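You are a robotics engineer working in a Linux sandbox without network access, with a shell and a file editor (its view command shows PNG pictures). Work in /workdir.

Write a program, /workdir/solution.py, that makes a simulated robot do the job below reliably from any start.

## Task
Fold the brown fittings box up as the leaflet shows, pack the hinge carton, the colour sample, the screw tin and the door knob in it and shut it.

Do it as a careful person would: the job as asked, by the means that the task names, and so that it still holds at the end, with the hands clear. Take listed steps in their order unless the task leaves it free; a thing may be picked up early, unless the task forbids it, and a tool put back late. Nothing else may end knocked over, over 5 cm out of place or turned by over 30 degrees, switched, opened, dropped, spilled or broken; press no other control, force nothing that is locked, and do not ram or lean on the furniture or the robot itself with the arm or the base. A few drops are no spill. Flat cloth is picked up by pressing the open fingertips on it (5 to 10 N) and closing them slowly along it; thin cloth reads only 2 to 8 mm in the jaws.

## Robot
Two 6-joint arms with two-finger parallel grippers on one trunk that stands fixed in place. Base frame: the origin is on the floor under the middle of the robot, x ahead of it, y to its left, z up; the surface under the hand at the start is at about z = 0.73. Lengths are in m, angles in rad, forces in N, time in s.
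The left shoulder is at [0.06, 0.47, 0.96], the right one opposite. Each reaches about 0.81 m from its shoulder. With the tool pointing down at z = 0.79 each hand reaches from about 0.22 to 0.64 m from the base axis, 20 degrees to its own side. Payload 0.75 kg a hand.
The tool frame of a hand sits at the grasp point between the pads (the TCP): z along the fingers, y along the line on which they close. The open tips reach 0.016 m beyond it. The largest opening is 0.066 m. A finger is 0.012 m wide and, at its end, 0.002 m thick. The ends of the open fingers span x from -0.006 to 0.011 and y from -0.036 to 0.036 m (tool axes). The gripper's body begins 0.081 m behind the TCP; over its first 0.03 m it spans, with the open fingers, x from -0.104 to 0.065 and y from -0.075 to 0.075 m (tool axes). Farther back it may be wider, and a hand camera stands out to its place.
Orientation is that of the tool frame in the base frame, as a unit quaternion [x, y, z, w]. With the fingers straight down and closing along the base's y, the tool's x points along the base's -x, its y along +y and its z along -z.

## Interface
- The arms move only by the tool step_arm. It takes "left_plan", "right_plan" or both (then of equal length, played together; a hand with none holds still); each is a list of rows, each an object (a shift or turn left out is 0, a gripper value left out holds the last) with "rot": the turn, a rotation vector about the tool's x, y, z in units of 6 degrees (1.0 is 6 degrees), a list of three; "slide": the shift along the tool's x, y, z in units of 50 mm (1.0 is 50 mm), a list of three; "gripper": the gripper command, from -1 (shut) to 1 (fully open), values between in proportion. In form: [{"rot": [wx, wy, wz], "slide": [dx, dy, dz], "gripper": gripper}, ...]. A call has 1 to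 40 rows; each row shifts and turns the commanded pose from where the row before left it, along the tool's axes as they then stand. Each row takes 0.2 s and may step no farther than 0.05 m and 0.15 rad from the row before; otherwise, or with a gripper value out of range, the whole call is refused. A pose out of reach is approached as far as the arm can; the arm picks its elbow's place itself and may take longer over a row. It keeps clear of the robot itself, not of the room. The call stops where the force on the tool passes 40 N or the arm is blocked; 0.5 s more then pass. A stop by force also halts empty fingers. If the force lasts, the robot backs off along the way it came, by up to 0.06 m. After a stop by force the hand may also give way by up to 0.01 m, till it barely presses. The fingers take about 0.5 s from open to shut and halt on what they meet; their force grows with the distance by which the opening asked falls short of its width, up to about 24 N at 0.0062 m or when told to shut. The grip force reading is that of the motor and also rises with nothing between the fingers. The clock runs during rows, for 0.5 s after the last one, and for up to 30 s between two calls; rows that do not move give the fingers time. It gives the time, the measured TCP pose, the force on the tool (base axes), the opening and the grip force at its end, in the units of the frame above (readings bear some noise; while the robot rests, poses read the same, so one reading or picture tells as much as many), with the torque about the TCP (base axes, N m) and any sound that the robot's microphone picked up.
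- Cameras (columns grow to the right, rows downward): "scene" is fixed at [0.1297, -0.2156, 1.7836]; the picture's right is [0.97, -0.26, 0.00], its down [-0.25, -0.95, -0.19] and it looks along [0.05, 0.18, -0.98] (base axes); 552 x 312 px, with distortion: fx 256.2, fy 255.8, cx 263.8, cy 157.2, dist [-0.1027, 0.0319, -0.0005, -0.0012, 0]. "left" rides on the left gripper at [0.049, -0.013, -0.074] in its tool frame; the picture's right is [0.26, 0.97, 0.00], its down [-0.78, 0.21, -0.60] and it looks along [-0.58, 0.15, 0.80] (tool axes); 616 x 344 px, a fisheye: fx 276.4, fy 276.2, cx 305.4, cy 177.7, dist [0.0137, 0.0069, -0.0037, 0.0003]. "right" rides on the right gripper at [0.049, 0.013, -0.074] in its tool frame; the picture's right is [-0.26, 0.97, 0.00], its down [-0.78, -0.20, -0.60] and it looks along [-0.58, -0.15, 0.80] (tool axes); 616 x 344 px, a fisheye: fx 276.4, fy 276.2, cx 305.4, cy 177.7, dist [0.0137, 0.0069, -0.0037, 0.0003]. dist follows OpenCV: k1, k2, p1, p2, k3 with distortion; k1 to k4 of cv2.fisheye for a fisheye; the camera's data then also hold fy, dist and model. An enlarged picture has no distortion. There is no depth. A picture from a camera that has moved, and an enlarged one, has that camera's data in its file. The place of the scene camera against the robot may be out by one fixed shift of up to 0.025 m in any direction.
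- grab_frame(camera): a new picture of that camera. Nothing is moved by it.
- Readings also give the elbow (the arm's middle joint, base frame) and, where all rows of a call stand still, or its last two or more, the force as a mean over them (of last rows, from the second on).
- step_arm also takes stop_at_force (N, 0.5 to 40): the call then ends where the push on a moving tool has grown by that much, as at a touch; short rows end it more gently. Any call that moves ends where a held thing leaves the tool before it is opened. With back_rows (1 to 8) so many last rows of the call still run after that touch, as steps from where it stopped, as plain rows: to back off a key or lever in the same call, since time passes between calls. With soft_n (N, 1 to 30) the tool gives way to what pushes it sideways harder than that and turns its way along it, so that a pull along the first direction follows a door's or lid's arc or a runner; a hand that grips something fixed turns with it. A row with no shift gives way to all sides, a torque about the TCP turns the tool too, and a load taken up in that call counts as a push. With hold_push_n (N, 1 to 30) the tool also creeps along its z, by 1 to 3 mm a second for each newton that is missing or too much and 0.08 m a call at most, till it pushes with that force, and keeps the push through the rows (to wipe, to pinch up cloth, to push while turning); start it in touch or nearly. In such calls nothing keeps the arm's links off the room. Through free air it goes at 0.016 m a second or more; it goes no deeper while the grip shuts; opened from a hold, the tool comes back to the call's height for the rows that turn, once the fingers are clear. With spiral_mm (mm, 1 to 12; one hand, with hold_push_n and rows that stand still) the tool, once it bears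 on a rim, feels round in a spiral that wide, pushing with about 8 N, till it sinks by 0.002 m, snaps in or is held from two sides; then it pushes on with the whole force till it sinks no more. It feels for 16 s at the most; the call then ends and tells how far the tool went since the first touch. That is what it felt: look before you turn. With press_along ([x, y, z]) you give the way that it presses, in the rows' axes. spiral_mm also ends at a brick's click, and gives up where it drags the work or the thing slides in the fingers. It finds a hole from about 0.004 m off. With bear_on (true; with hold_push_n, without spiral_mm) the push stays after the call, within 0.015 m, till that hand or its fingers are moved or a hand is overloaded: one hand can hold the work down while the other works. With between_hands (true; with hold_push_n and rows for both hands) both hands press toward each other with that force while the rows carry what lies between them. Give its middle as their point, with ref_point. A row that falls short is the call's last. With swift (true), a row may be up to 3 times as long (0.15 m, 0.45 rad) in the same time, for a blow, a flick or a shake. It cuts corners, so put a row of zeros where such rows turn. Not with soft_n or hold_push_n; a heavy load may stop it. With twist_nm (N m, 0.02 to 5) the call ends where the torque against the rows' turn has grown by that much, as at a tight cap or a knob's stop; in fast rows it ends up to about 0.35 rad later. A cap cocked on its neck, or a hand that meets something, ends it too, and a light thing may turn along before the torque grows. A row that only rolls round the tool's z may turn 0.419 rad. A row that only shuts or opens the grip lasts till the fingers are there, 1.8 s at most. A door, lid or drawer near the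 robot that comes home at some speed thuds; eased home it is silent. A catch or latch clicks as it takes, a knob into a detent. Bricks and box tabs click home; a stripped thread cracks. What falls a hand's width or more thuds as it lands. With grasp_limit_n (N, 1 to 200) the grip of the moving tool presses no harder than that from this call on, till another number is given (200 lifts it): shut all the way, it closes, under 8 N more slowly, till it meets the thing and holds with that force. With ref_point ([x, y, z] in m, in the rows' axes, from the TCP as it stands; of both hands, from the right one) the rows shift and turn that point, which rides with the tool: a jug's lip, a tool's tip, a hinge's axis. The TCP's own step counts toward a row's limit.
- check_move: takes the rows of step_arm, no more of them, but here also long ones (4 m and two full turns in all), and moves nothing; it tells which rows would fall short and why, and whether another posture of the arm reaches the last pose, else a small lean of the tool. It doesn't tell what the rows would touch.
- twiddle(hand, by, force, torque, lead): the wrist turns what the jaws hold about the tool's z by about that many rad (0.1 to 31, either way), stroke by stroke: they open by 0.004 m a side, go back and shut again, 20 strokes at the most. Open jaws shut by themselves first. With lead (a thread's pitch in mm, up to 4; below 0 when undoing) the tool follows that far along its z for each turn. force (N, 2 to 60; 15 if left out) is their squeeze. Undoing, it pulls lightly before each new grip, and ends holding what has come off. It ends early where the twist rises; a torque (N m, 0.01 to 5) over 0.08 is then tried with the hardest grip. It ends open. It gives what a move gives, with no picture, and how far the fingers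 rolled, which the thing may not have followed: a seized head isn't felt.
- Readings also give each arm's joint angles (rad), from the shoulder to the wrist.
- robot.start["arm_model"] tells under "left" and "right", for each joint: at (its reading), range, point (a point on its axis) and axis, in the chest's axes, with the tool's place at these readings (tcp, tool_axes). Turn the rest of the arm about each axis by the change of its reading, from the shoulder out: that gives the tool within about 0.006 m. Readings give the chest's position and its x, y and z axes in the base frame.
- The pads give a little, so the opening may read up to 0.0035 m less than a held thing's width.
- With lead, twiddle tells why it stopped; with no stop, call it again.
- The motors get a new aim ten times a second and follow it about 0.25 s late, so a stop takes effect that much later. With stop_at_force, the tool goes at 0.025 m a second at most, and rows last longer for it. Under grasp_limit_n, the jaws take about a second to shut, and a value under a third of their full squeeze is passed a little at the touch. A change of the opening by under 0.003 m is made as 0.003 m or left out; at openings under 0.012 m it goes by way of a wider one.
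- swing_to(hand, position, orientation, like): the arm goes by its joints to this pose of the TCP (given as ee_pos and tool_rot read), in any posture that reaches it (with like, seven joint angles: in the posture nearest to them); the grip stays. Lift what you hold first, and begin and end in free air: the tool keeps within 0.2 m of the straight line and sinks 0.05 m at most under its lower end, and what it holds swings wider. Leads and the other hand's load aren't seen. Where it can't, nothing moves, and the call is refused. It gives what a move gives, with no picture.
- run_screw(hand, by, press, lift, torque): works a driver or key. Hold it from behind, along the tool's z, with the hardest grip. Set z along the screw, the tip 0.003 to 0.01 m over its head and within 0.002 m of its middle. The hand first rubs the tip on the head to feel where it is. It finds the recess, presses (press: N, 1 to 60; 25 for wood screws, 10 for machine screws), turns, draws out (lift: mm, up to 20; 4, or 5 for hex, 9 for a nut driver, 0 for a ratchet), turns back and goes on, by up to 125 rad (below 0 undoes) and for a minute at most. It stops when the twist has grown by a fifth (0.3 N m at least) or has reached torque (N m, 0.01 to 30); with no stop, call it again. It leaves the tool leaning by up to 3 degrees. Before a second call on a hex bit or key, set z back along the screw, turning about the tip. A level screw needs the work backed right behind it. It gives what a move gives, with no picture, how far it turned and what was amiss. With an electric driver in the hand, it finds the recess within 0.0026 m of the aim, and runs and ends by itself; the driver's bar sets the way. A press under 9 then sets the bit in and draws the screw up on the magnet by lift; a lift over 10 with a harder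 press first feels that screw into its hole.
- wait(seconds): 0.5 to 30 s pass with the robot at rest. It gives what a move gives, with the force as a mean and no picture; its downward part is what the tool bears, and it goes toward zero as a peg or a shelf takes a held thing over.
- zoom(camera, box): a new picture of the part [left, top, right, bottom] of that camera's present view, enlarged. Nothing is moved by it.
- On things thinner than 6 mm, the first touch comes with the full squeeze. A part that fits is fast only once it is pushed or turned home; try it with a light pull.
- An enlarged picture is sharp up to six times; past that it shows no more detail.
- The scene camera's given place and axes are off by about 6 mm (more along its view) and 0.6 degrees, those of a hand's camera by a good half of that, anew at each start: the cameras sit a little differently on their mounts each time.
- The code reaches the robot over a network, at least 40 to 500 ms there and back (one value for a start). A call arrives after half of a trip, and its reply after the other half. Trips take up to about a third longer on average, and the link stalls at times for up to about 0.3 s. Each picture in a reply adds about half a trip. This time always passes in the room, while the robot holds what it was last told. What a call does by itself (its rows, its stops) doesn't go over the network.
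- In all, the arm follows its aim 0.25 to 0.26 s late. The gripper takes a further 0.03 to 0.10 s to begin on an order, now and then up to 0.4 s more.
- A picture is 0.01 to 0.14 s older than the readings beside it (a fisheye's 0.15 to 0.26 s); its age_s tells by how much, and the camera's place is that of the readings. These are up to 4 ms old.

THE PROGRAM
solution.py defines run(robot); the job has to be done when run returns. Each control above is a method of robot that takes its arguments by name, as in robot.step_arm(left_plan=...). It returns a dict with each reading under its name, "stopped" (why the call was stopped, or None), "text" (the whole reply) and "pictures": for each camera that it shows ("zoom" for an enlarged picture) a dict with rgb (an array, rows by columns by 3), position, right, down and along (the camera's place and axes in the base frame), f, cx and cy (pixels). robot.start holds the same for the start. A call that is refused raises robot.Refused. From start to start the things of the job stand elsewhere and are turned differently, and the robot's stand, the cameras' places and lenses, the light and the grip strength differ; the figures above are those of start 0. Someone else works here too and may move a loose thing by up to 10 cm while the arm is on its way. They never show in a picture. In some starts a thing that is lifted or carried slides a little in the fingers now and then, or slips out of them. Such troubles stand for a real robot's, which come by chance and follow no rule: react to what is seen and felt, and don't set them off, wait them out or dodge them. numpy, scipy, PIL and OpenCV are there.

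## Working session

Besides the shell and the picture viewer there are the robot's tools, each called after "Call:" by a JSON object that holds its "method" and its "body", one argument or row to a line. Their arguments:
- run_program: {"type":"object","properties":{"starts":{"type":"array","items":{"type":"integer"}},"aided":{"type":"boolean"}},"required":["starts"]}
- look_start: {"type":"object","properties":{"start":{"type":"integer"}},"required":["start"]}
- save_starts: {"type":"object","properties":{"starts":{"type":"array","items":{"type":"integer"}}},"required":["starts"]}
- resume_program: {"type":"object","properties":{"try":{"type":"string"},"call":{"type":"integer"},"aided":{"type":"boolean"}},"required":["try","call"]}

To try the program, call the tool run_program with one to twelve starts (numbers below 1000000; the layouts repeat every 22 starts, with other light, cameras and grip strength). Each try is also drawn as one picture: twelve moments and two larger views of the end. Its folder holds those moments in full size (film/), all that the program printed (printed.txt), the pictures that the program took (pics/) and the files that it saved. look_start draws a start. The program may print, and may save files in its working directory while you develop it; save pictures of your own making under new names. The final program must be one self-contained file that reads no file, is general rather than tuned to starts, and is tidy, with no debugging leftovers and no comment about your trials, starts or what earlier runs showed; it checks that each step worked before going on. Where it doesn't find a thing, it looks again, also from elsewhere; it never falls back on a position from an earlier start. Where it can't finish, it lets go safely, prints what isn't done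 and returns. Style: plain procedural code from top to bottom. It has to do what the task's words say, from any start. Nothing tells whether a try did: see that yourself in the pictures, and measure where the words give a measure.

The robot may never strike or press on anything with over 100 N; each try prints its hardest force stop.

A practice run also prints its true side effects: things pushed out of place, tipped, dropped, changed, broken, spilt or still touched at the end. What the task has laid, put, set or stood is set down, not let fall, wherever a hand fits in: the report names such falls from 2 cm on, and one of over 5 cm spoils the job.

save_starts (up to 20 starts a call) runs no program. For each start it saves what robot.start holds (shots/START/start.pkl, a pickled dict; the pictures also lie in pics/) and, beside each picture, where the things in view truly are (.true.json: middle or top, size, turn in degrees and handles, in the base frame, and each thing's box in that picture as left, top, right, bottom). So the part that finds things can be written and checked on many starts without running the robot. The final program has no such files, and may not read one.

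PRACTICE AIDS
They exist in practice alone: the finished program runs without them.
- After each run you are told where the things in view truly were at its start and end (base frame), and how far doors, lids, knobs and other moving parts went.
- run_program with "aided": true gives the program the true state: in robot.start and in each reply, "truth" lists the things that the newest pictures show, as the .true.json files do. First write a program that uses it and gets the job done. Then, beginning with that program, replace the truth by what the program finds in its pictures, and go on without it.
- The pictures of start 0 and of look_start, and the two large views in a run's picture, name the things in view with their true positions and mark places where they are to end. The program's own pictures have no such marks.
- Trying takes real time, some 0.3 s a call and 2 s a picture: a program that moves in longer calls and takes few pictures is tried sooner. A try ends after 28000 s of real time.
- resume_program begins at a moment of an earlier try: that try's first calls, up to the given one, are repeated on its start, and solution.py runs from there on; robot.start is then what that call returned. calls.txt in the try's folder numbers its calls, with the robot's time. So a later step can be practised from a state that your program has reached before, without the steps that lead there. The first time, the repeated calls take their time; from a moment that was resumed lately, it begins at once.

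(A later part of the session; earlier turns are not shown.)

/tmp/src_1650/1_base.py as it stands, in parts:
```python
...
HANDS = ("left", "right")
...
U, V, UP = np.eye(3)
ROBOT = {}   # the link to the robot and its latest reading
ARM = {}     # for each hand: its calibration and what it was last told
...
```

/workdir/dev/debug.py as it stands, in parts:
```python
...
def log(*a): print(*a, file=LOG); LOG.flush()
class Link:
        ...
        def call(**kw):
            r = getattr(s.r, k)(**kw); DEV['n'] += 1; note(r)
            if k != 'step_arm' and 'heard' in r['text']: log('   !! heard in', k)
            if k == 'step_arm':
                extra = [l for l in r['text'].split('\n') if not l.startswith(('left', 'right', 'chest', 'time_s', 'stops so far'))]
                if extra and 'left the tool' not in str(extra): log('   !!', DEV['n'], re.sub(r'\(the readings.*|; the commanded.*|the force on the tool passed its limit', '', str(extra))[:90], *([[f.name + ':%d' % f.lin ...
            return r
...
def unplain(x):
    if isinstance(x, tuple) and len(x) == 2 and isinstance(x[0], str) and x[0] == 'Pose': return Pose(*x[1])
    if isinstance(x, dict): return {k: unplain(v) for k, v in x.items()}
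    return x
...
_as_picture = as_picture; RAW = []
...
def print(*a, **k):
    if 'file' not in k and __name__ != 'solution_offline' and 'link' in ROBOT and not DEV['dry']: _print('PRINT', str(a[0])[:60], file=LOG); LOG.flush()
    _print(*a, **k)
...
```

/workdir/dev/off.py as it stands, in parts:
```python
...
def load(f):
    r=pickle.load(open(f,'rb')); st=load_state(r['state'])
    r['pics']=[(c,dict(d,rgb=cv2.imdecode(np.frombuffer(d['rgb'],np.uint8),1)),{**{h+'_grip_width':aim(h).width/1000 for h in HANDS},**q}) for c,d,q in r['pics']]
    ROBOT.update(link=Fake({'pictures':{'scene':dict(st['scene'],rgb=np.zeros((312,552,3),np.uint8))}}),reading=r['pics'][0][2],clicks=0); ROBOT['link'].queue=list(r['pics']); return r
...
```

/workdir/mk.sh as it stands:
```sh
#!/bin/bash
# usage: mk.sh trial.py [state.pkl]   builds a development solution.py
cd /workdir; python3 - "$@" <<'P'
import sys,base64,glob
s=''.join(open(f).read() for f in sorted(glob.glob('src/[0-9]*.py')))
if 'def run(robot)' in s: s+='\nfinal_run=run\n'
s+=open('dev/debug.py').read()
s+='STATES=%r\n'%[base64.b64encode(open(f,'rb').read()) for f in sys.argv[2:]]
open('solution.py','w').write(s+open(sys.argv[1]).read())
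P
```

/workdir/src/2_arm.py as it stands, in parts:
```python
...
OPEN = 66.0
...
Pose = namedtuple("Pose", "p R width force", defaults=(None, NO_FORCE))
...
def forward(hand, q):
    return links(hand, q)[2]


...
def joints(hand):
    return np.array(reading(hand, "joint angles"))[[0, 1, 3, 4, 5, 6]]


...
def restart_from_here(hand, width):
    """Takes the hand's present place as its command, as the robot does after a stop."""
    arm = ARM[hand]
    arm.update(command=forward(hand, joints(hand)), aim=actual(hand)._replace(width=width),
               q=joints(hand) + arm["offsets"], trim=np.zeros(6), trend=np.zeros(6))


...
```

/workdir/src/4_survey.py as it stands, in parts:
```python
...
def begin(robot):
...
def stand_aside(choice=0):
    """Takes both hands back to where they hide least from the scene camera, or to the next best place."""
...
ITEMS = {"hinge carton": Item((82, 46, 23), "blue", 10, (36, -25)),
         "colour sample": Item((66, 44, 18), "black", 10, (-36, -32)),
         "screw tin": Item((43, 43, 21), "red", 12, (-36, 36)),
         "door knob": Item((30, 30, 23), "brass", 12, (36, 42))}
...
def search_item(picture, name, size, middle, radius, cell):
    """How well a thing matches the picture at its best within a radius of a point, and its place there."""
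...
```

View /workdir/view/a.png

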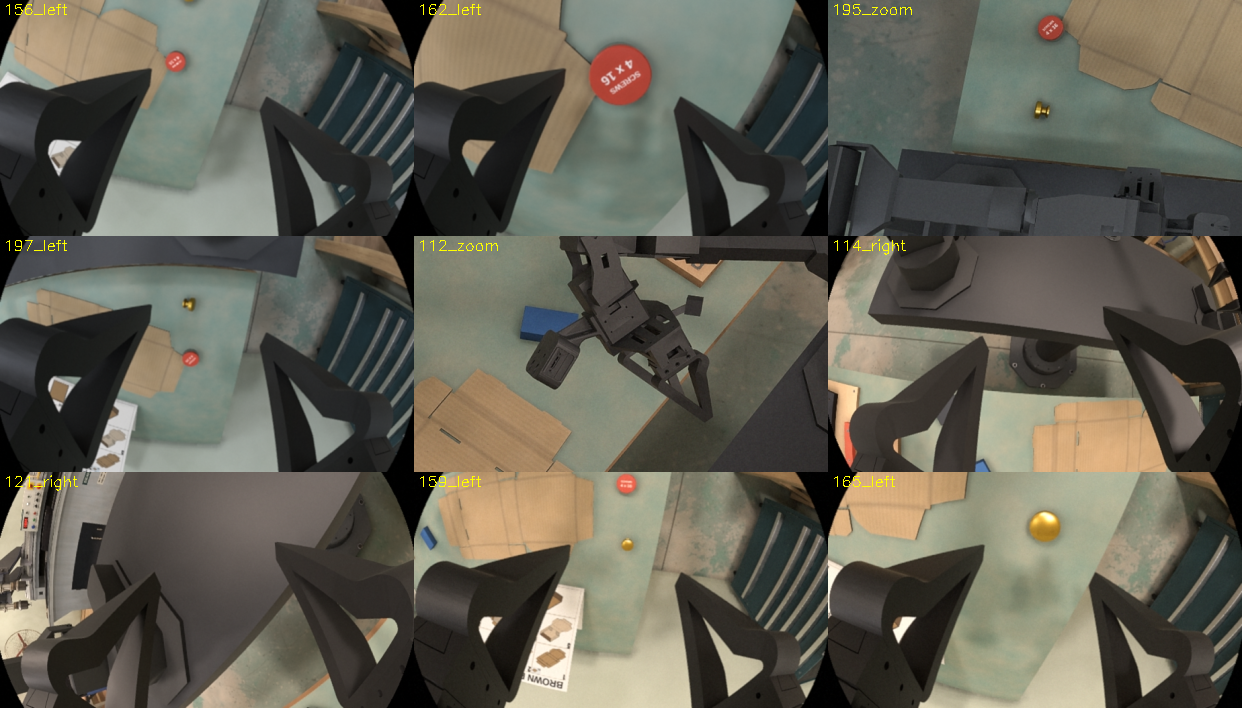

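```bash
cd /workdir; grep -n '!!' runs/084_start127/log.txt | head; sed -n 76,100p runs/084_start127/calls.txt | tr '\n' ';'; cat > /tmp/q1.py <<'P'
import sys; sys.path.insert(0,'/workdir/dev'); from off import *
for f in sorted(glob.glob('/workdir/runs/084_start127/rec_*_item.pkl'))[-14:]:
    r=pickle.load(open(f,'rb')); st=unplain(r['state']); rd=r['pics'][0][2]
    out=[]
    for h in HANDS:
        q=np.array(rd[h+'_joint angles'])[[0,1,3,4,5,6]]; a=st['ARM'][h]; p=forward(h,q)
        out.append('%s dq %s dp %s'%(h[0],((q-a['q']+a['offsets'])).round(2),(p.p-a['command'].p).round()))
    print(f[-12:-9],r['pics'][0][0],*out)
P
python3 /tmp/q1.py
```

```text
76 157.4 s step_arm;77 157.5 s grab_frame;78 158.8 s step_arm;79 162.9 s step_arm;80 163.0 s grab_frame;81 165.1 s step_arm;82 165.2 s grab_frame;83 166.8 s step_arm;84 168.2 s step_arm;85 171.5 s step_arm;86 174.3 s step_arm;87 177.0 s step_arm;88 179.2 s step_arm;89 185.7 s step_arm;90 185.8 s zoom;91 188.1 s step_arm;92 188.2 s grab_frame;93 195.2 s step_arm;94 195.3 s zoom;95 196.4 s zoom;96 198.6 s step_arm;97 205.3 s step_arm;98 205.4 s grab_frame;99 214.7 s step_arm;100 215.5 s step_arm;027 right l dq [ 0.  0. -0. -0. -0.  0.] dp [ 1.  1. -1.] r dq [-0.  0. -0.  0.  0. -0.] dp [5. 3. 5.]
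028 right l dq [ 0.  0. -0. -0. -0.  0.] dp [ 1.  1. -1.] r dq [ 0.1  0.6 -0.5  0.5  0.7  0.2] dp [-18. 116.  29.]
029 right l dq [ 0.  0. -0. -0. -0.  0.] dp [ 1.  1. -1.] r dq [ 0.1  0.6 -0.5  0.5  0.7  0.2] dp [-18. 116.  29.]
030 scene l dq [ 0.  0. -0. -0. -0.  0.] dp [ 1.  1. -1.] r dq [-0.4  0.5 -1.3  1.1  0.8  0.1] dp [ 23.  86. 258.]
031 scene l dq [ 0.  0. -0. -0. -0.  0.] dp [ 1.  1. -1.] r dq [-0.4  0.5 -1.3  1.1  0.8  0.1] dp [ 23.  86. 258.]
032 right l dq [ 0.  0. -0. -0. -0.  0.] dp [ 1.  1. -1.] r dq [ 0.4  0.1 -0.1  0.6  0.7  0.1] dp [-185.  141.   70.]
033 left l dq [-0.  -0.1 -0.1  0.   0.1 -0. ] dp [-0. -4. 50.] r dq [-0.7  0.5 -0.2  1.4  0.8  1.8] dp [ 59.  38. 119.]
034 left l dq [ 0.  -0.1 -0.   0.   0.1 -0. ] dp [ 7. -8. 53.] r dq [-0.7  0.5 -0.2  1.4  0.8  1.8] dp [ 60.  38. 119.]
035 left l dq [-0.  -0.1 -0.   0.   0.1  0. ] dp [ 3. -4. 54.] r dq [-0.7  0.5 -0.2  1.4  0.8  1.8] dp [ 61.  38. 119.]
036 left l dq [-0.  -0.1  0.   0.   0.1  0. ] dp [ 6. -3. 54.] r dq [-0.7  0.5 -0.2  1.4  0.8  1.8] dp [ 61.  38. 119.]
037 left l dq [-0.  -0.  -0.1  0.   0.1 -0. ] dp [-6.  1. 48.] r dq [-0.7  0.5 -0.2  1.4  0.8  1.8] dp [ 61.  38. 119.]
038 left l dq [-0.  -0.  -0.1  0.   0.1 -0. ] dp [-6.  1. 48.] r dq [-0.7  0.5 -0.2  1.4  0.8  1.8] dp [ 61.  38. 119.]
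039 left l dq [-0.  -0.1 -0.1  0.   0.1 -0. ] dp [ 1. -3. 55.] r dq [-0.7  0.5 -0.2  1.4  0.8  1.8] dp [ 61.  38. 119.]
040 left l dq [-0.  -0.1 -0.   0.   0.1 -0. ] dp [ 5. -4. 59.] r dq [-0.7  0.5 -0.2  1.4  0.8  1.8] dp [ 61.  38. 119.]
```

```bash
cd /workdir; cat > dev/t8.py <<'P'
def trial(robot):
    begin(robot); stand_aside()
    def show(tag):
        t = ROBOT['reading']['text']
        log(tag, ROBOT['reading']['stopped'], [l[:400] for l in t.split('\n') if not re.match(r'(left|right)_|chest|time_s', l)], [k for k in ROBOT['reading'] if not re.match(r'(left|right)_|chest|time_s', k)], *[(forward(h, joints(h)).p - ARM[h]['command'].p).round() for h in HANDS])
    show('aside')
    def raw(h, d, n):
        c = ARM[h]['command']; call('step_arm', **{h + '_plan': [{'slide': (c.R.T @ d / 50).tolist()}] * n}); ARM[h]['command'] = Pose(c.p + d * n, c.R)
    raw('right', 40 * U, 20); show('out')
    raw('right', 0 * U, 2); show('still')
    raw('right', -40 * U, 5); show('back')
    restart_from_here('right', OPEN)
    raw('left', -40 * UP, 7); show('down on stand')
    raw('left', 40 * UP, 4); show('up')
    restart_from_here('left', OPEN)
    raw('left', -30 * V, 3); show('in')
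    raw('left', 30 * V, 3); show('outward')
P
./mk.sh dev/t8.py
```

```text
(no output)
```

Call:
{"method": "run_program", "body": {
  "starts": [127],
  "aided": true
}}

```text
start 127: the program ran to its end; ended at 16 s after 8 calls; force stops 0; side effects: none; picture: runs/085_start127/film.png
truly, at the start (base frame, m): brown fittings box middle [0.45, 0.001, 0.731], turned 2.0 degrees; hinge carton middle [0.543, -0.343, 0.741], turned -22.0 degrees; brown fittings box inside top [0.45, 0.002, 0.733], turned 2.0 degrees; colour sample middle [0.399, -0.352, 0.739], turned -62.0 degrees; screw tin middle [0.363, 0.417, 0.74], turned 93.0 degrees; door knob middle [0.479, 0.399, 0.741], turned -15.0 degrees; brown fittings box lid middle [0.442, 0.22, 0.731], turned to 0.0 degrees (shut 90.0, open 0.0); brown fittings box left lid wing middle [0.335, 0.219, 0.731], turned to 0.0 degrees (shut 90.0, open 0.0); brown fittings box lid flap middle [0.438, 0.322, 0.731], turned to 0.0 degrees (shut 90.0, open 0.0); brown fittings box back wall middle [0.446, 0.113, 0.731], turned to -0.0 degrees (shut 90.0, open 0.0); brown fittings box left back ear middle [0.329, 0.108, 0.731], turned to 0.0 degrees (shut 90.0, open 0.0); brown fittings box right lid wing middle [0.548, 0.227, 0.731], turned to 0.0 degrees (shut 90.0, open 0.0); brown fittings box left front ear middle [0.338, -0.116, 0.731], turned to -0.0 degrees (shut 90.0, open 0.0); brown fittings box right back ear middle [0.563, 0.117, 0.731], turned to 0.0 degrees (shut 90.0, open 0.0); brown fittings box left side middle [0.333, -0.004, 0.731], turned to 0.0 degrees (shut 90.0, open 0.0); brown fittings box front wall middle [0.455, -0.111, 0.731], turned to -0.0 degrees (shut 90.0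, open 0.0)
truly, at the end (base frame, m): brown fittings box middle [0.45, 0.001, 0.731], turned 2.0 degrees; hinge carton middle [0.543, -0.343, 0.741], turned -22.0 degrees; brown fittings box inside top [0.45, 0.002, 0.733], turned 2.0 degrees; colour sample middle [0.399, -0.352, 0.739], turned -62.0 degrees; screw tin middle [0.363, 0.417, 0.74], turned 93.0 degrees; door knob middle [0.479, 0.399, 0.741], turned -15.0 degrees; brown fittings box left front ear middle [0.338, -0.116, 0.731], turned to -0.0 degrees (shut 90.0, open 0.0); brown fittings box inner wall middle [0.457, -0.169, 0.731], turned to -0.0 degrees (shut 90.0, open 0.0); brown fittings box wall top middle [0.456, -0.14, 0.731], turned to -0.0 degrees (shut 90.0, open 0.0); brown fittings box front wall middle [0.455, -0.111, 0.731], turned to -0.0 degrees (shut 90.0, open 0.0); brown fittings box left side middle [0.333, -0.004, 0.731], turned to 0.0 degrees (shut 90.0, open 0.0); brown fittings box right front ear middle [0.572, -0.107, 0.731], turned to -0.0 degrees (shut 90.0, open 0.0); brown fittings box left lid wing middle [0.335, 0.219, 0.731], turned to 0.0 degrees (shut 90.0, open 0.0); brown fittings box left back ear middle [0.329, 0.108, 0.731], turned to 0.0 degrees (shut 90.0, open 0.0); brown fittings box right side middle [0.567, 0.005, 0.731], turned to 0.0 degrees (shut 90.0, open 0.0); brown fittings box back wall middle [0.446, 0.113, 0.731], turned to -0.0 degrees (shut 90.0, open 0.0)
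truly, parts that move: brown fittings box lid turns from 90 (shut) to 0 (open) degrees: 0 at the start, 0 to 0 on the way, 0 at the end; brown fittings box left lid wing turns from 90 (shut) to 0 (open) degrees: 0 at the start, 0 to 0 on the way, 0 at the end; brown fittings box lid flap turns from 90 (shut) to 0 (open) degrees: 0 at the start, 0 to 0 on the way, 0 at the end; brown fittings box back wall turns from 90 (shut) to 0 (open) degrees: -0 at the start, -0 to -0 on the way, -0 at the end; brown fittings box left back ear turns from 90 (shut) to 0 (open) degrees: 0 at the start, 0 to 0 on the way, 0 at the end; brown fittings box right lid wing turns from 90 (shut) to 0 (open) degrees: 0 at the start, 0 to 0 on the way, 0 at the end; brown fittings box left front ear turns from 90 (shut) to 0 (open) degrees: -0 at the start, -0 to -0 on the way, -0 at the end; brown fittings box right back ear turns from 90 (shut) to 0 (open) degrees: 0 at the start, 0 to 0 on the way, 0 at the end
```

```bash
cd /workdir; cat runs/085_start127/log.txt | cut -c1-700
```

```text
aside None ["left joints allow a turn about the tool's z of: [2.967, -2.967]", "right joints allow a turn about the tool's z of: [2.967, -2.967]"] ['stopped', 'text', "left joints allow a turn about the tool's z of", "right joints allow a turn about the tool's z of", 'truth', 'pictures'] [ 1.  1. -1.] [ 0.  0. -1.]
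out None ['right hand out of reach, approached as far as the arm can: row 12 (row 12: the arm is stretched; short by 0.014 m and 0.0 rad)', "right joints allow a turn about the tool's z of: [4.014, -1.92]"] ['stopped', 'text', 'right hand out of reach, approached as far as the arm can', "right joints allow a turn about the tool's z of", 'truth', 'pictures'] [ 1.  1. -1.] [-334.    2.   -1.]
still None ["right joints allow a turn about the tool's z of: [4.014, -1.92]"] ['stopped', 'text', "right joints allow a turn about the tool's z of", 'truth', 'pictures'] [ 1.  1. -1.] [-333.    2.   -1.]
back None ["right joints allow a turn about the tool's z of: [3.665, -2.269]"] ['stopped', 'text', "right joints allow a turn about the tool's z of", 'truth', 'pictures'] [ 2.  1. -1.] [-332.    1.   -2.]
down on stand None ["left hand out of reach, approached as far as the arm can: row 5 (row 5: the arm would meet the robot's body; short by 0.04 m and 0.0 rad)", "left joints allow a turn about the tool's z of: [2.967, -2.967]"] ['stopped', 'text', 'left hand out of reach, approached as far as the arm can', "left joints allow a turn about the tool's z of", 'truth', 'pictures'] [  3.  -4. 124.] [-1. -1. -1.]
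up None ["left joints allow a turn about the tool's z of: [2.967, -2.967]"] ['stopped', 'text', "left joints allow a turn about the tool's z of", 'truth', 'pictures'] [  1.   1. 113.] [-1. -1. -1.]
in None ["left joints allow a turn about the tool's z of: [2.967, -2.967]"] ['stopped', 'text', "left joints allow a turn about the tool's z of", 'truth', 'pictures'] [1. 0. 8.] [-1. -1. -1.]
outward None ["left joints allow a turn about the tool's z of: [2.967, -2.967]"] ['stopped', 'text', "left joints allow a turn about the tool's z of", 'truth', 'pictures'] [-1. -3.  6.] [-1. -1. -1.]
END t16 calls 8 cpu 0
```

```bash
cd /workdir; cat > dev/t8.py <<'P'
def trial(robot):
    begin(robot); stand_aside()
    def show(tag):
        t = ROBOT['reading']['text']
        log(tag, ROBOT['reading']['stopped'], [l[:400] for l in t.split('\n') if not re.match(r'(left|right)(_| joints)|chest|time_s', l)], *[(forward(h, joints(h)).p - ARM[h]['command'].p).round() for h in HANDS])
    def raw(ds, n):
        call('step_arm', **{h + '_plan': [{'slide': (ARM[h]['command'].R.T @ d / 50).tolist()}] * n for h, d in ds.items()})
    raw({'right': 40 * U, 'left': 20 * U}, 20); show('out')
    raw({'right': 0 * U, 'left': 0 * U}, 2); show('still')
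    raw({'right': -40 * U, 'left': -20 * U}, 5); show('back')
    raw({'right': 3 * U + 38 * U}, 4); show('near')
    raw({'right': 2 * U}, 30); show('creep')
    raw({'right': -20 * U}, 5); show('back')
P
./mk.sh dev/t8.py; cat dev/off.py; cat > /tmp/q2.py <<'P'
import sys; sys.path.insert(0,'/workdir/dev'); from off import *
for f in sorted(glob.glob('/workdir/runs/084_start125/rec_*_item.pkl'))[-13:-8]+sorted(glob.glob('/workdir/runs/084_start125/rec_*_item.pkl'))[-8:-5]:
    r=load(f); c,d,rd=r['pics'][-1]; ROBOT['reading']=rd
    pic=m._as_picture(c,dict(d,rgb=cv2.imdecode(np.frombuffer(d['rgb'],np.uint8),1)) if isinstance(d['rgb'],bytes) else d)
    n='door knob'; t=r['things'][n]; mid=np.array(t['centre'])*1000
    s,p=search_item(pic,n,ITEMS[n].size,mid,20,1); print(f[-12:-9],c,'%.2f'%s,p.centre-mid)
P
python3 /tmp/q2.py
```

```text
"""offline helpers"""
import sys,os,pickle,json,glob; os.chdir('/tmp'); sys.path[:0]=['/workdir']
import builtins, solution as m; from solution import *; print=builtins.print
class Fake:
    def __init__(s,start): s.start=start; s.queue=[]
    def next(s,key):
        c,d,r=s.queue.pop(0); ROBOT['reading']=r; return dict(r,pictures={key:d},text='')
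    def zoom(s,**k): return s.next('zoom')
    def grab_frame(s,camera): return s.next(camera)
def shot(k):
    s=pickle.load(open(f'/workdir/shots/{k}/start.pkl','rb')); s['truth']=json.load(open(f'/workdir/shots/{k}/pics/000_scene.true.json'))['things']; DEV['truth'].clear(); note(s); return s
def load(f):
    r=pickle.load(open(f,'rb')); st=load_state(r['state'])
    r['pics']=[(c,dict(d,rgb=cv2.imdecode(np.frombuffer(d['rgb'],np.uint8),1)),{**{h+'_grip_width':aim(h).width/1000 for h in HANDS},**q}) for c,d,q in r['pics']]
    ROBOT.update(link=Fake({'pictures':{'scene':dict(st['scene'],rgb=np.zeros((312,552,3),np.uint8))}}),reading=r['pics'][0][2],clicks=0); ROBOT['link'].queue=list(r['pics']); return r
def pictures(r):
    out=[]
    for c,d,q in r['pics']: ROBOT['reading']=q; out.append(m._as_picture(c,d))
    return out
def drawn(p,box=None,fx=1.0):
    im=cv2.resize(np.clip(p['colour'],0,255).astype(np.uint8)[:,:,::-1],None,fx=fx,fy=fx,interpolation=cv2.INTER_CUBIC)
    if box:
        e=visible_edges(p,box,NAMES)
        if len(e['point']):
            s,b,h=edge_strength(p,e,1)
            for (x,y),fr,st,hi in zip(e['pixel'],e['free'],s.max(1),h.any(1)):
                cv2.circle(im,(int((x+.5)*fx),int((y+.5)*fx)),1,(160,160,160) if hi else (0,0,255) if st<0.35 else (0,255,0) if fr else (255,255,0),-1)
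    return im
def sheet(ims,cols,out='/workdir/view/a.png'):
    H,W=max(i.shape[0] for i in ims),max(i.shape[1] for i in ims); ims=[cv2.copyMakeBorder(i,0,H-i.shape[0],0,W-i.shape[1],0) for i in ims]
    while len(ims)%cols: ims.append(ims[0]*0)
    cv2.imwrite(out,np.vstack([np.hstack(ims[i:i+cols]) for i in range(0,len(ims),cols)]))
040 left 0.32 [ 5.   0.  -2.5]
041 left 0.32 [ 5.   0.  -2.5]
042 scene 0.23 [-7.   3.  -2.5]
043 scene 0.00 [  0.  -20.   -2.5]
044 scene 0.24 [-7.   4.  -2.5]
045 left 0.32 [-7.   0.  -2.5]
046 left 0.00 [  0.  -20.   -2.5]
047 left 0.00 [  0.  -20.   -2.5]
```

Call:
{"method": "run_program", "body": {
  "starts": [127],
  "aided": true
}}

```text
start 127: the program ran to its end; ended at 18 s after 7 calls; force stops 0; side effects: none; picture: runs/086_start127/film.png
truly, at the start (base frame, m): brown fittings box middle [0.45, 0.001, 0.731], turned 2.0 degrees; hinge carton middle [0.543, -0.343, 0.741], turned -22.0 degrees; brown fittings box inside top [0.45, 0.002, 0.733], turned 2.0 degrees; colour sample middle [0.399, -0.352, 0.739], turned -62.0 degrees; screw tin middle [0.363, 0.417, 0.74], turned 93.0 degrees; door knob middle [0.479, 0.399, 0.741], turned -15.0 degrees; brown fittings box lid middle [0.442, 0.22, 0.731], turned to 0.0 degrees (shut 90.0, open 0.0); brown fittings box left lid wing middle [0.335, 0.219, 0.731], turned to 0.0 degrees (shut 90.0, open 0.0); brown fittings box lid flap middle [0.438, 0.322, 0.731], turned to 0.0 degrees (shut 90.0, open 0.0); brown fittings box back wall middle [0.446, 0.113, 0.731], turned to -0.0 degrees (shut 90.0, open 0.0); brown fittings box left back ear middle [0.329, 0.108, 0.731], turned to 0.0 degrees (shut 90.0, open 0.0); brown fittings box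 right lid wing middle [0.548, 0.227, 0.731], turned to 0.0 degrees (shut 90.0, open 0.0); brown fittings box left front ear middle [0.338, -0.116, 0.731], turned to -0.0 degrees (shut 90.0, open 0.0); brown fittings box right back ear middle [0.563, 0.117, 0.731], turned to 0.0 degrees (shut 90.0, open 0.0); brown fittings box left side middle [0.333, -0.004, 0.731], turned to 0.0 degrees (shut 90.0, open 0.0); brown fittings box front wall middle [0.455, -0.111, 0.731], turned to -0.0 degrees (shut 90.0, open 0.0)
truly, at the end (base frame, m): brown fittings box middle [0.45, 0.001, 0.731], turned 2.0 degrees; hinge carton middle [0.543, -0.343, 0.741], turned -22.0 degrees; brown fittings box inside top [0.45, 0.002, 0.733], turned 2.0 degrees; colour sample middle [0.399, -0.352, 0.739], turned -62.0 degrees; screw tin middle [0.363, 0.417, 0.74], turned 93.0 degrees; door knob middle [0.479, 0.399, 0.741], turned -15.0 degrees; brown fittings box inner wall middle [0.457, -0.169, 0.731], turned to -0.0 degrees (shut 90.0, open 0.0); brown fittings box wall top middle [0.456, -0.14, 0.731], turned to -0.0 degrees (shut 90.0, open 0.0); brown fittings box front wall middle [0.455, -0.111, 0.731], turned to -0.0 degrees (shut 90.0, open 0.0); brown fittings box left front ear middle [0.338, -0.116, 0.731], turned to -0.0 degrees (shut 90.0, open 0.0); brown fittings box left lid wing middle [0.335, 0.219, 0.731], turned to 0.0 degrees (shut 90.0, open 0.0); brown fittings box right front ear middle [0.572, -0.107, 0.731], turned to -0.0 degrees (shut 90.0, open 0.0); brown fittings box left back ear middle [0.329, 0.108, 0.731], turned to 0.0 degrees (shut 90.0, open 0.0); brown fittings box left side middle [0.333, -0.004, 0.731], turned to 0.0 degrees (shut 90.0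, open 0.0); brown fittings box right side middle [0.567, 0.005, 0.731], turned to 0.0 degrees (shut 90.0, open 0.0); brown fittings box lid middle [0.442, 0.22, 0.731], turned to 0.0 degrees (shut 90.0, open 0.0)
truly, parts that move: brown fittings box lid turns from 90 (shut) to 0 (open) degrees: 0 at the start, 0 to 0 on the way, 0 at the end; brown fittings box left lid wing turns from 90 (shut) to 0 (open) degrees: 0 at the start, 0 to 0 on the way, 0 at the end; brown fittings box lid flap turns from 90 (shut) to 0 (open) degrees: 0 at the start, 0 to 0 on the way, 0 at the end; brown fittings box back wall turns from 90 (shut) to 0 (open) degrees: -0 at the start, -0 to -0 on the way, -0 at the end; brown fittings box left back ear turns from 90 (shut) to 0 (open) degrees: 0 at the start, 0 to 0 on the way, 0 at the end; brown fittings box right lid wing turns from 90 (shut) to 0 (open) degrees: 0 at the start, 0 to 0 on the way, 0 at the end; brown fittings box left front ear turns from 90 (shut) to 0 (open) degrees: -0 at the start, -0 to -0 on the way, -0 at the end; brown fittings box right back ear turns from 90 (shut) to 0 (open) degrees: 0 at the start, 0 to 0 on the way, 0 at the end
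```

```bash
cd /workdir; cat runs/086_start127/log.txt | cut -c1-400
```

```text
out None ['right hand out of reach, approached as far as the arm can: row 12 (row 12: the arm is stretched; short by 0.015 m and 0.0 rad)'] [238.   2.   1.] [466.  -1.   1.]
still None [] [238.   2.   1.] [466.  -1.   3.]
back None [] [142.   1.  -2.] [266.   1.  -2.]
near None [] [142.   1.  -2.] [428.  -1.   1.]
creep None ['right hand out of reach, approached as far as the arm can: row 20 (row 20: the arm is stretched; short by 0.003 m and 0.0 rad)'] [141.   1.  -2.] [466.   0.   1.]
back None [] [141.   1.  -2.] [368.   0.  -8.]
END t18 calls 7 cpu 0
```

```bash
cd /workdir; ls; wc -l src/*.py; cat src/1_base.py src/2_arm.py
```

```text
dev
lg.sh
m.py
mk.sh
pics
runs
shots
solution.py
src
start0
tools.py
view
  180 src/1_base.py
  332 src/2_arm.py
  363 src/3_sight.py
  241 src/4_survey.py
  290 src/5_handle.py
  362 src/6_fold.py
  187 src/7_job.py
 1955 total
"""Folds the fittings box, packs the four things into it and shuts it.

Lengths are in millimetres, angles in degrees and forces in newtons; joint angles alone are in radians.
The box's own frame has its origin under the middle of the base panel, u pointing away from the robot,
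v toward the front wall and z up. A step that cannot be finished raises RuntimeError.
"""
import contextlib
import itertools
import re
from collections import namedtuple

import cv2
import numpy as np
from scipy.optimize import least_squares
from scipy.spatial.transform import Rotation

HANDS = ("left", "right")
TABLE = 730.0
U, V, UP = np.eye(3)

ROBOT = {}   # the link to the robot and its latest reading
ARM = {}     # for each hand: its calibration and what it was last told
CAMERA = {}  # for each camera: its calibration and how card and table look to it
BOX = {}     # where the box lies, and the angle of each crease
PLACES = {}  # where each of the things to pack was last seen


# ---------------------------------------------------------------- geometry

def sin(angle):
    return np.sin(np.radians(angle))


def cos(angle):
    return np.cos(np.radians(angle))


def length(vector):
    return np.linalg.norm(vector, axis=-1)


def unit(vector):
    vector = np.asarray(vector, float)
    return vector / (length(vector)[..., None] + 1e-12)


def dot(a, b):
    return (a * b).sum(-1)


def wrapped(angle, period=360):
    return (angle + period / 2) % period - period / 2


def steps(first, last, count):
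    """Even steps that lead from first to last."""
    return np.linspace(first, last, count + 1)[1:]


def rotation(vector):
    return cv2.Rodrigues(np.radians(np.asarray(vector, float)))[0]


def rotation_vector(matrix):
    return np.degrees(Rotation.from_matrix(matrix).as_rotvec())


def turn(axis, angle):
    return rotation(unit(axis) * angle)


def frame(z, x):
    """Axes with the given z, and with x as near to the given one as that allows."""
    z = unit(z)
    x = unit(x - dot(x, z) * z)
    return np.column_stack([x, np.cross(z, x), z])


def level(heading):
    return np.array([cos(heading), sin(heading), 0.0])


def heading_of(vector):
    return np.degrees(np.arctan2(vector[1], vector[0]))


# ---------------------------------------------------------------- the box

CARD = 2.6
SIDES = {1: "far", -1: "near"}
ENDS = {1: "front", -1: "back"}
Panel = namedtuple("Panel", "parent crease outward outline")


def blank_panels():
    """The panels of the flat blank, each after the one that it hangs on."""
    def mirrored(half):
        return np.array(half + [(-u, v) for u, v in half[::-1]])

    panels = {
        "base": Panel(None, None, None, mirrored([(91.5, -86.6), (91.5, 86.6)])),
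        "front wall": Panel("base", 86.6 * V, V, mirrored([(92.7, 86.6), (92.7, 137.6)])),
        "wall top": Panel("front wall", 137.6 * V, V, mirrored([(89, 137.6), (89, 144.4)])),
        "inner wall": Panel("wall top", 144.4 * V, V, mirrored(
            [(89, 144.4), (86, 193.5), (66, 193.5), (65, 196.5), (35, 196.5), (34, 193.5)])),
        "back wall": Panel("base", -86.6 * V, -V, mirrored([(91.5, -137.6), (91.5, -86.6)])),
        "lid": Panel("back wall", -137.6 * V, -V, mirrored([(87, -300.6), (87, -137.6)])),
        "flap": Panel("lid", -300.6 * V, -V, mirrored([(70.5, -342), (82, -300.6)])),
    }
    side = np.array([(91.5, -83.3), (142.5, -83.3), (142.5, 83.3), (91.5, 83.3)])
    ears = {1: np.array([(94.5, 83.3), (140.5, 83.3), (140.5, 125), (130.5, 143.5), (94.5, 143.5)]),
            -1: np.array([(94.5, 83.3), (140.5, 83.3), (140.5, 122), (130.5, 140.5), (94.5, 140.5)])}
    wing = np.array([(87, -143.5), (100, -148), (112, -161), (122, -176), (129.5, -190), (129.5, -276), (87, -293)])
    for s, where in SIDES.items():
        panels[f"{where} side"] = Panel("base", 91.5 * s * U, s * U, side * (s, 1))
        panels[f"{where} wing"] = Panel("lid", 87 * s * U, s * U, wing * (s, 1))
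        for e, end in ENDS.items():
            panels[f"{where} {end} ear"] = Panel(f"{where} side", 83.3 * e * V, e * V, ears[e] * (s, e))
    return panels


PANELS = blank_panels()
NAMES = list(PANELS)


def carried_by(name):
    """The panel and all that hang on it."""
    return [name] + [n for child in NAMES if PANELS[child].parent == name for n in carried_by(child)]


def panel_frames(angles):
    """For each panel, the rotation and shift that take it from the flat blank to its folded place."""
    frames = {"base": (np.eye(3), np.zeros(3))}
    for name in NAMES[1:]:
        panel = PANELS[name]
        R, shift = frames[panel.parent]
        fold, pivot = turn(np.cross(panel.outward, UP), angles[name]), panel.crease + UP * CARD / 2
        frames[name] = R @ fold, shift + R @ (pivot - fold @ pivot)
    return frames


def spot(name, u, v, angles=None, depth=CARD / 2):
    """Where a point of the flat blank has got to, in the box's frame. Depth 0 is the card's outer face."""
    R, shift = panel_frames({**BOX["angles"], **(angles or {})})[name]
    return R @ (u, v, depth) + shift


def angle_of(*creases):
    return sum(BOX["angles"][crease] for crease in creases)


def assume(angles):
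    BOX["angles"] = {**BOX["angles"], **angles}


def is_tray():
    """Whether the front wall has been rolled over and stands, which holds the sides and ears square."""
    return angle_of("front wall") > 72 and angle_of("inner wall") > 80


def box_axes(box=BOX):
    v = level(box["heading"])
    return np.column_stack([np.cross(v, UP) * np.sign(v[1]), v, UP])


def from_box(points, box=BOX):
    return box["centre"] + np.asarray(points, float) @ box_axes(box).T


def to_box(points, box=BOX):
    return (points - box["centre"]) @ box_axes(box)


def outlines(box):
    """The outline of each panel in the base frame."""
    frames = panel_frames(box["angles"])
    return [from_box(np.insert(PANELS[name].outline, 2, CARD / 2, axis=1) @ R.T + shift, box)
            for name, (R, shift) in frames.items()]


# ---------------------------------------------------------------- the arms

UPPER_ARM, FOREARM, WRIST_TO_TCP = 305.94, 300.0, 200.0
ELBOW_BEND = 0.19611
REACH = 580.0
JOINT_RANGE = np.array([[-3.05, 3.05], [-1.815, 1.22], [0.25, 3.1], [-3.05, 3.05], [-1.83, 2.19], [-3.05, 3.05]])
JOINT_STIFFNESS = np.array([85, 230, 220, 40, 120, 20]) * 1000.0
TIP = np.array([0.0, 0.0, 16.0])
HAND_CORNERS = np.array([(x, y * sign, z) for sign in (1, -1) for x, y, z in (
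    (-30, 75, -81), (30, 75, -81), (68, 33, -70), (-120, 24, -85), (-120, 24, -145))])
STAND = np.array([185.0, 0.0, 830.0])  # the upper front edge of the robot's stand
OPEN = 66.0
FULL_GRIP = 200
NO_FORCE = np.zeros(3)

# A pose of the TCP in the base frame, the opening (None keeps it) and the force with which the fingertips press.
Pose = namedtuple("Pose", "p R width force", defaults=(None, NO_FORCE))


def side_of(hand):
    return 1 if hand == "left" else -1


def shoulder(hand):
    return np.array([60.0, 470.0 * side_of(hand), 960.0])


def about_y(angle):
    c, s = np.cos(angle), np.sin(angle)
    return np.array([[c, 0, s], [0, 1, 0], [-s, 0, c]])


def about_z(angle):
    c, s = np.cos(angle), np.sin(angle)
    return np.array([[c, -s, 0], [s, c, 0], [0, 0, 1]])


def links(hand, q):
    """The axes of the six joints, a point on each, and the pose of the TCP."""
    sign, start = -side_of(hand), shoulder(hand)
    waist = about_z(sign * q[0])
    elbow = start + waist @ about_y(q[1] + ELBOW_BEND)[:, 2] * UPPER_ARM
    forearm = waist @ about_y(q[1] + q[2])
    wrist = elbow + forearm[:, 2] * FOREARM
    rolled = forearm @ about_z(sign * q[3])
    R = rolled @ about_y(q[4]) @ about_z(sign * q[5])
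    axes = np.array([sign * UP, waist[:, 1], waist[:, 1], sign * forearm[:, 2], rolled[:, 1], sign * R[:, 2]])
    return axes, np.array([start, start, elbow, wrist, wrist, wrist]), Pose(wrist + R[:, 2] * WRIST_TO_TCP, R)


def forward(hand, q):
    return links(hand, q)[2]


def to_wrist(hand, pose):
    return pose.p - pose.R[:, 2] * WRIST_TO_TCP - shoulder(hand)


def inverse(hand, pose, near=None):
    """Joint angles for a pose: those nearest to the given ones, or else those with the wrist bent downward."""
    sign, wrist = -side_of(hand), to_wrist(hand, pose)
    bend = np.arccos(np.clip((wrist @ wrist - UPPER_ARM ** 2 - FOREARM ** 2) / (2 * UPPER_ARM * FOREARM), -1, 1))
    lift = np.arctan2(length(wrist[:2]), wrist[2]) - ELBOW_BEND
    lift -= np.arctan2(FOREARM * np.sin(bend), UPPER_ARM + FOREARM * np.cos(bend))
    arm = [sign * np.arctan2(wrist[1], wrist[0]), lift, bend + ELBOW_BEND]
    M = (about_z(sign * arm[0]) @ about_y(arm[1] + arm[2])).T @ pose.R
    both = [np.array(arm + [sign * np.arctan2(f * M[1, 2], f * M[0, 2]), f * np.arccos(np.clip(M[2, 2], -1, 1)),
                            sign * np.arctan2(f * M[2, 1], -f * M[2, 0])]) for f in (1, -1)]
    if near is None:
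        return both[0]
    return min((near + wrapped(q - near, 2 * np.pi) for q in both), key=lambda q: np.abs(q - near).sum())


def call(control, **arguments):
    """Works a control of the robot, and notes its readings and the clicks that it heard."""
    reply = getattr(ROBOT["link"], control)(**arguments)
    ROBOT["clicks"] += reply["text"].count("click")
    if "left_ee_pos" in reply:
        ROBOT["reading"] = reply
    return reply


def reading(hand, what):
    return ROBOT["reading"][f"{hand}_{what}"]


def joints(hand):
    return np.array(reading(hand, "joint angles"))[[0, 1, 3, 4, 5, 6]]


def opening(hand):
    return reading(hand, "grip_width") * 1000


def actual(hand):
    """Where the hand truly is."""
    return forward(hand, joints(hand) + ARM[hand]["offsets"])


def aim(hand):
    """Where the hand was last sent."""
    return ARM[hand]["aim"]


def restart_from_here(hand, width):
    """Takes the hand's present place as its command, as the robot does after a stop."""
    arm = ARM[hand]
    arm.update(command=forward(hand, joints(hand)), aim=actual(hand)._replace(width=width),
               q=joints(hand) + arm["offsets"], trim=np.zeros(6), trend=np.zeros(6))


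def motor_command(hand, pose):
    """The pose to ask for so that the soft joints, with their offsets, sag and friction, give the wanted one."""
    arm = ARM[hand]
    q = inverse(hand, pose, arm["q"])
    if np.any(q < JOINT_RANGE[:, 0]) or np.any(q > JOINT_RANGE[:, 1]):
        raise RuntimeError(f"the {hand} arm cannot reach where it has to go")
    change = q - arm["q"]
    arm["trim"] = arm["trim"] * np.exp(-np.abs(change) / 0.1)
    arm["trend"] = np.clip(arm["trend"] + change / 0.002, -1, 1)
    if length(pose.force) > 11 and np.abs(change).max() < 1e-4:
        arm["trend"] = np.zeros(6)
    arm.update(q=q, aim=pose)
    axes, points, _ = links(hand, q)
    elbow, wrist, palm = length((np.array([points[2], points[3], pose.p - 95 * pose.R[:, 2]]) - points[0])[:, :2])
    load = (0.7 * elbow + 0.6 * wrist + 0.45 * palm) * 0.0098
    friction = np.array([2.5, 3 + 1.75 * load, 6.5, 3.0, 3.3, 2.8]) / 1000
    sag = max(0, load - 4.5) * np.array([0, -3.9, 1.8, 0, -1.7, 0]) / 1000
    strain = np.cross(axes, pose.p + pose.R @ TIP - points) @ pose.force / JOINT_STIFFNESS
    return forward(hand, q - arm["offsets"] + arm["trend"] * friction + sag + strain + arm["trim"])


def row_to(hand, pose):
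    """The row of step_arm that brings the hand to the pose."""
    last, wanted = ARM[hand]["command"], motor_command(hand, pose)
    slide, spin = last.R.T @ (wanted.p - last.p), rotation_vector(last.R.T @ wanted.R)
    share = 1 / max(1, length(slide) / 49, length(spin) / 8.5)
    ARM[hand]["command"] = Pose(last.p + last.R @ slide * share, last.R @ rotation(spin * share))
    return {"slide": (slide * share / 50).tolist(), "rot": (spin * share / 6).tolist(),
            "gripper": float(np.clip(2 * pose.width / OPEN - 1, -1, 1))}


def in_rows(first, way, pace, turning, closing):
    """Cuts a way into poses a row apart."""
    poses = []
    for goal in way:
        goal = goal if goal.width is not None else goal._replace(width=first.width)
        spin = rotation_vector(first.R.T @ goal.R)
        count = max(1, length(goal.p - first.p) / pace, length(spin) / turning,
                    abs(goal.width - first.width) / closing, length(goal.force - first.force) / 6)
        for t in steps(0, 1, int(np.ceil(count - 1e-6))):
            poses.append(Pose(first.p + t * (goal.p - first.p), first.R @ rotation(t * spin),
                              first.width + t * (goal.width - first.width),
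                              first.force + t * (goal.force - first.force)))
        first = goal
    for i in range(len(poses) - 2, -1, -1):
        if abs(poses[i].width - poses[i + 1].width) < 3.2:  # the gripper ignores smaller changes
            poses[i] = poses[i]._replace(width=poses[i + 1].width)
    return poses


def move(ways, pace=35, turning=8, closing=30, still=0, carrying=False, **options):
    """Takes each hand through its poses, by at most so many millimetres and degrees a row.

    It goes on when card that is being folded leaves the fingers, but not when a carried thing does.
    """
    rows = {hand: in_rows(aim(hand), way, pace, turning, closing) for hand, way in ways.items()}
    count, done = max(map(len, rows.values())) + still, 0
    while done < count:
        before = {hand: dict(ARM[hand]) for hand in HANDS}
        try:
            plans = {f"{hand}_plan": [row_to(hand, poses[min(i, len(poses) - 1)])
                                      for i in range(done, min(count, done + 40))] for hand, poses in rows.items()}
            reply = call("step_arm", **plans, **options)
        except (RuntimeError, ROBOT["link"].Refused) as refusal:
            ARM.update(before)
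            raise RuntimeError(refusal) from None
        if not reply["stopped"]:
            done += 40
            continue
        for hand in HANDS:
            rows.setdefault(hand, [aim(hand)])
            restart_from_here(hand, aim(hand).width)
        row = re.search(r"row (\d+)", reply["stopped"])
        if carrying or "left the tool" not in reply["stopped"] or not row:
            raise RuntimeError(f"a move was stopped: {reply['stopped']}")
        done += int(row.group(1)) - 1


def settle(hand):
    """Works off the error with which a free hand has come to rest."""
    arm = ARM[hand]
    for _ in range(3):
        error = actual(hand).p - aim(hand).p
        if length(error[:2]) < 1.3 and abs(error[2]) < 2.6:
            return
        lag = arm["q"] - arm["offsets"] - joints(hand)
        behind = lag * arm["trend"] >= 0
        arm["trim"] = arm["trim"] + lag * behind
        arm["trend"] = np.where(~behind & (np.abs(lag) > 0.002), np.sign(lag), arm["trend"])
        move({hand: [aim(hand)]})


def wait(seconds):
    call("wait", seconds=seconds)


def grip(hand, width, closing=10, still=2, **options):
    """Opens or shuts the jaws where they are and tells how wide they stand."""
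    move({hand: [aim(hand)._replace(width=width)]}, closing=closing, still=still, **options)
    return opening(hand)


# ---------------------------------------------------------------- poses and ways

def end_of(hand):
    """1 for the hand at the front of the box, -1 for the hand at its lid."""
    return side_of(hand) * int(np.sign(sin(BOX["heading"])))


def hand_at(end):
    return next(hand for hand in HANDS if end_of(hand) == end)


def other(hand):
    return HANDS[hand == "left"]


def pointing(z, x):
    """The orientation with these tool axes, given in the box's frame."""
    return frame(box_axes() @ z, box_axes() @ x)


def spun(R, axis, angle):
    """The orientation turned about an axis of the box's frame."""
    return turn(box_axes() @ axis, angle * np.linalg.det(box_axes())) @ R


def upright(hand, pitch, roll=0):
    """Jaws that close along u. The wrist leans to the hand's own end by pitch and away from the robot by roll."""
    end = end_of(hand)
    return spun(pointing(-UP * cos(pitch) - end * V * sin(pitch), end * V), V, roll)


def across(tilt, pitch=0):
    """Jaws that close along v. The wrist leans to the front by tilt and toward the robot by pitch."""
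    return spun(pointing(U * sin(pitch) - UP * cos(pitch), -U), U, -tilt)


def natural(hand, point):
    """Straight down over a point, with the wrist untwisted."""
    return frame(-UP, shoulder(hand) - point)


def at(point, R, part=TIP, width=None, force=NO_FORCE):
    """The pose that has a part of the tool at a point. Point and force are in the box's frame."""
    return Pose(from_box(point) - R @ part, R, width, box_axes() @ force)


def fingertip(R, toward, width):
    """The tip of the finger that lies in the given direction of the box's frame."""
    return TIP + (0, np.sign(R[:, 1] @ box_axes() @ toward) * width / 2, 0)


def lowest_corner(R):
    """From the middle of a fingertip to the corner that touches a level surface first."""
    return np.array([-6 * np.sign(R[2, 0]), 0, 0])


def whereabouts(hand, part=TIP):
    """Where a part of the tool truly is, in the box's frame."""
    return to_box(actual(hand).p + actual(hand).R @ part)


def above(pose, rise):
    return Pose(pose.p + rise * UP, pose.R, pose.width)


def backed(pose, distance):
    return Pose(pose.p - distance * pose.R[:, 2], pose.R, pose.width)


def pressing(pose, force):
    return pose._replace(force=box_axes() @ force)


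def within_reach(hand, pose):
    """The pose, leaned about the fingertips as far as the arm needs to reach it."""
    tip, R = pose.p + pose.R @ TIP, pose.R
    for _ in range(3):
        wrist = to_wrist(hand, Pose(tip - R @ TIP, R))
        R = turn(np.cross(wrist, UP), np.degrees(max(0, length(wrist) - REACH) / 216)) @ R
    return pose._replace(p=tip - R @ TIP, R=R)


def clearance(pose):
    """The height of the hand's lowest part above the table."""
    return (np.vstack([HAND_CORNERS, TIP]) @ pose.R[2]).min() + pose.p[2] - TABLE


def raised(hand, pose, height):
    """The pose with all of the hand at least so high above the table."""
    return within_reach(hand, above(pose, max(0, height - clearance(pose))))


def route(hand, goal, height=110):
    """The way up to a free height, across with the wrist going straight and turning evenly, and on to the goal."""
    first, last = raised(hand, aim(hand), height), raised(hand, goal, height)
    q0, q1 = inverse(hand, first, ARM[hand]["q"]), inverse(hand, last)
    count = int(max(length((q1 - q0)[3:]) / 0.13, length(last.p - first.p) / 30)) + 1
    way = [first]
    for t in steps(0, 1, count):
        q = q0 + t * (q1 - q0)
        wrist = (1 - t) * to_wrist(hand, first) + t * to_wrist(hand, last)
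        for _ in range(3):
            wrist = wrist * min(1, REACH / length(wrist))
            q[:3] = inverse(hand, Pose(shoulder(hand) + wrist + WRIST_TO_TCP * UP, np.eye(3)))[:3]
            pose = forward(hand, q)
            wrist = wrist + UP * 0.8 * ((1 - t) * clearance(first) + t * clearance(last) - clearance(pose))
        way.append(pose._replace(width=goal.width))
    return way[:-1] + [last, goal]


def awkwardness(hand, pose):
    """Grows from 0 as a pose nears the end of the arm's reach, a joint's stop or the robot's own stand."""
    q = inverse(hand, pose)
    body = HAND_CORNERS @ pose.R.T + pose.p
    stand = np.maximum(body[:, 0] - STAND[0], body[:, 2] - STAND[2] - 25).min()
    return (max(0, length(to_wrist(hand, pose)) - REACH) / 5 + max(0, -stand) / 10
            + 10 * (max(0, abs(q[5]) - 2.7) + max(0, q[1] - 1.1) + max(0, 0.45 - q[4]) + max(0, q[4] - 2.0)))
```

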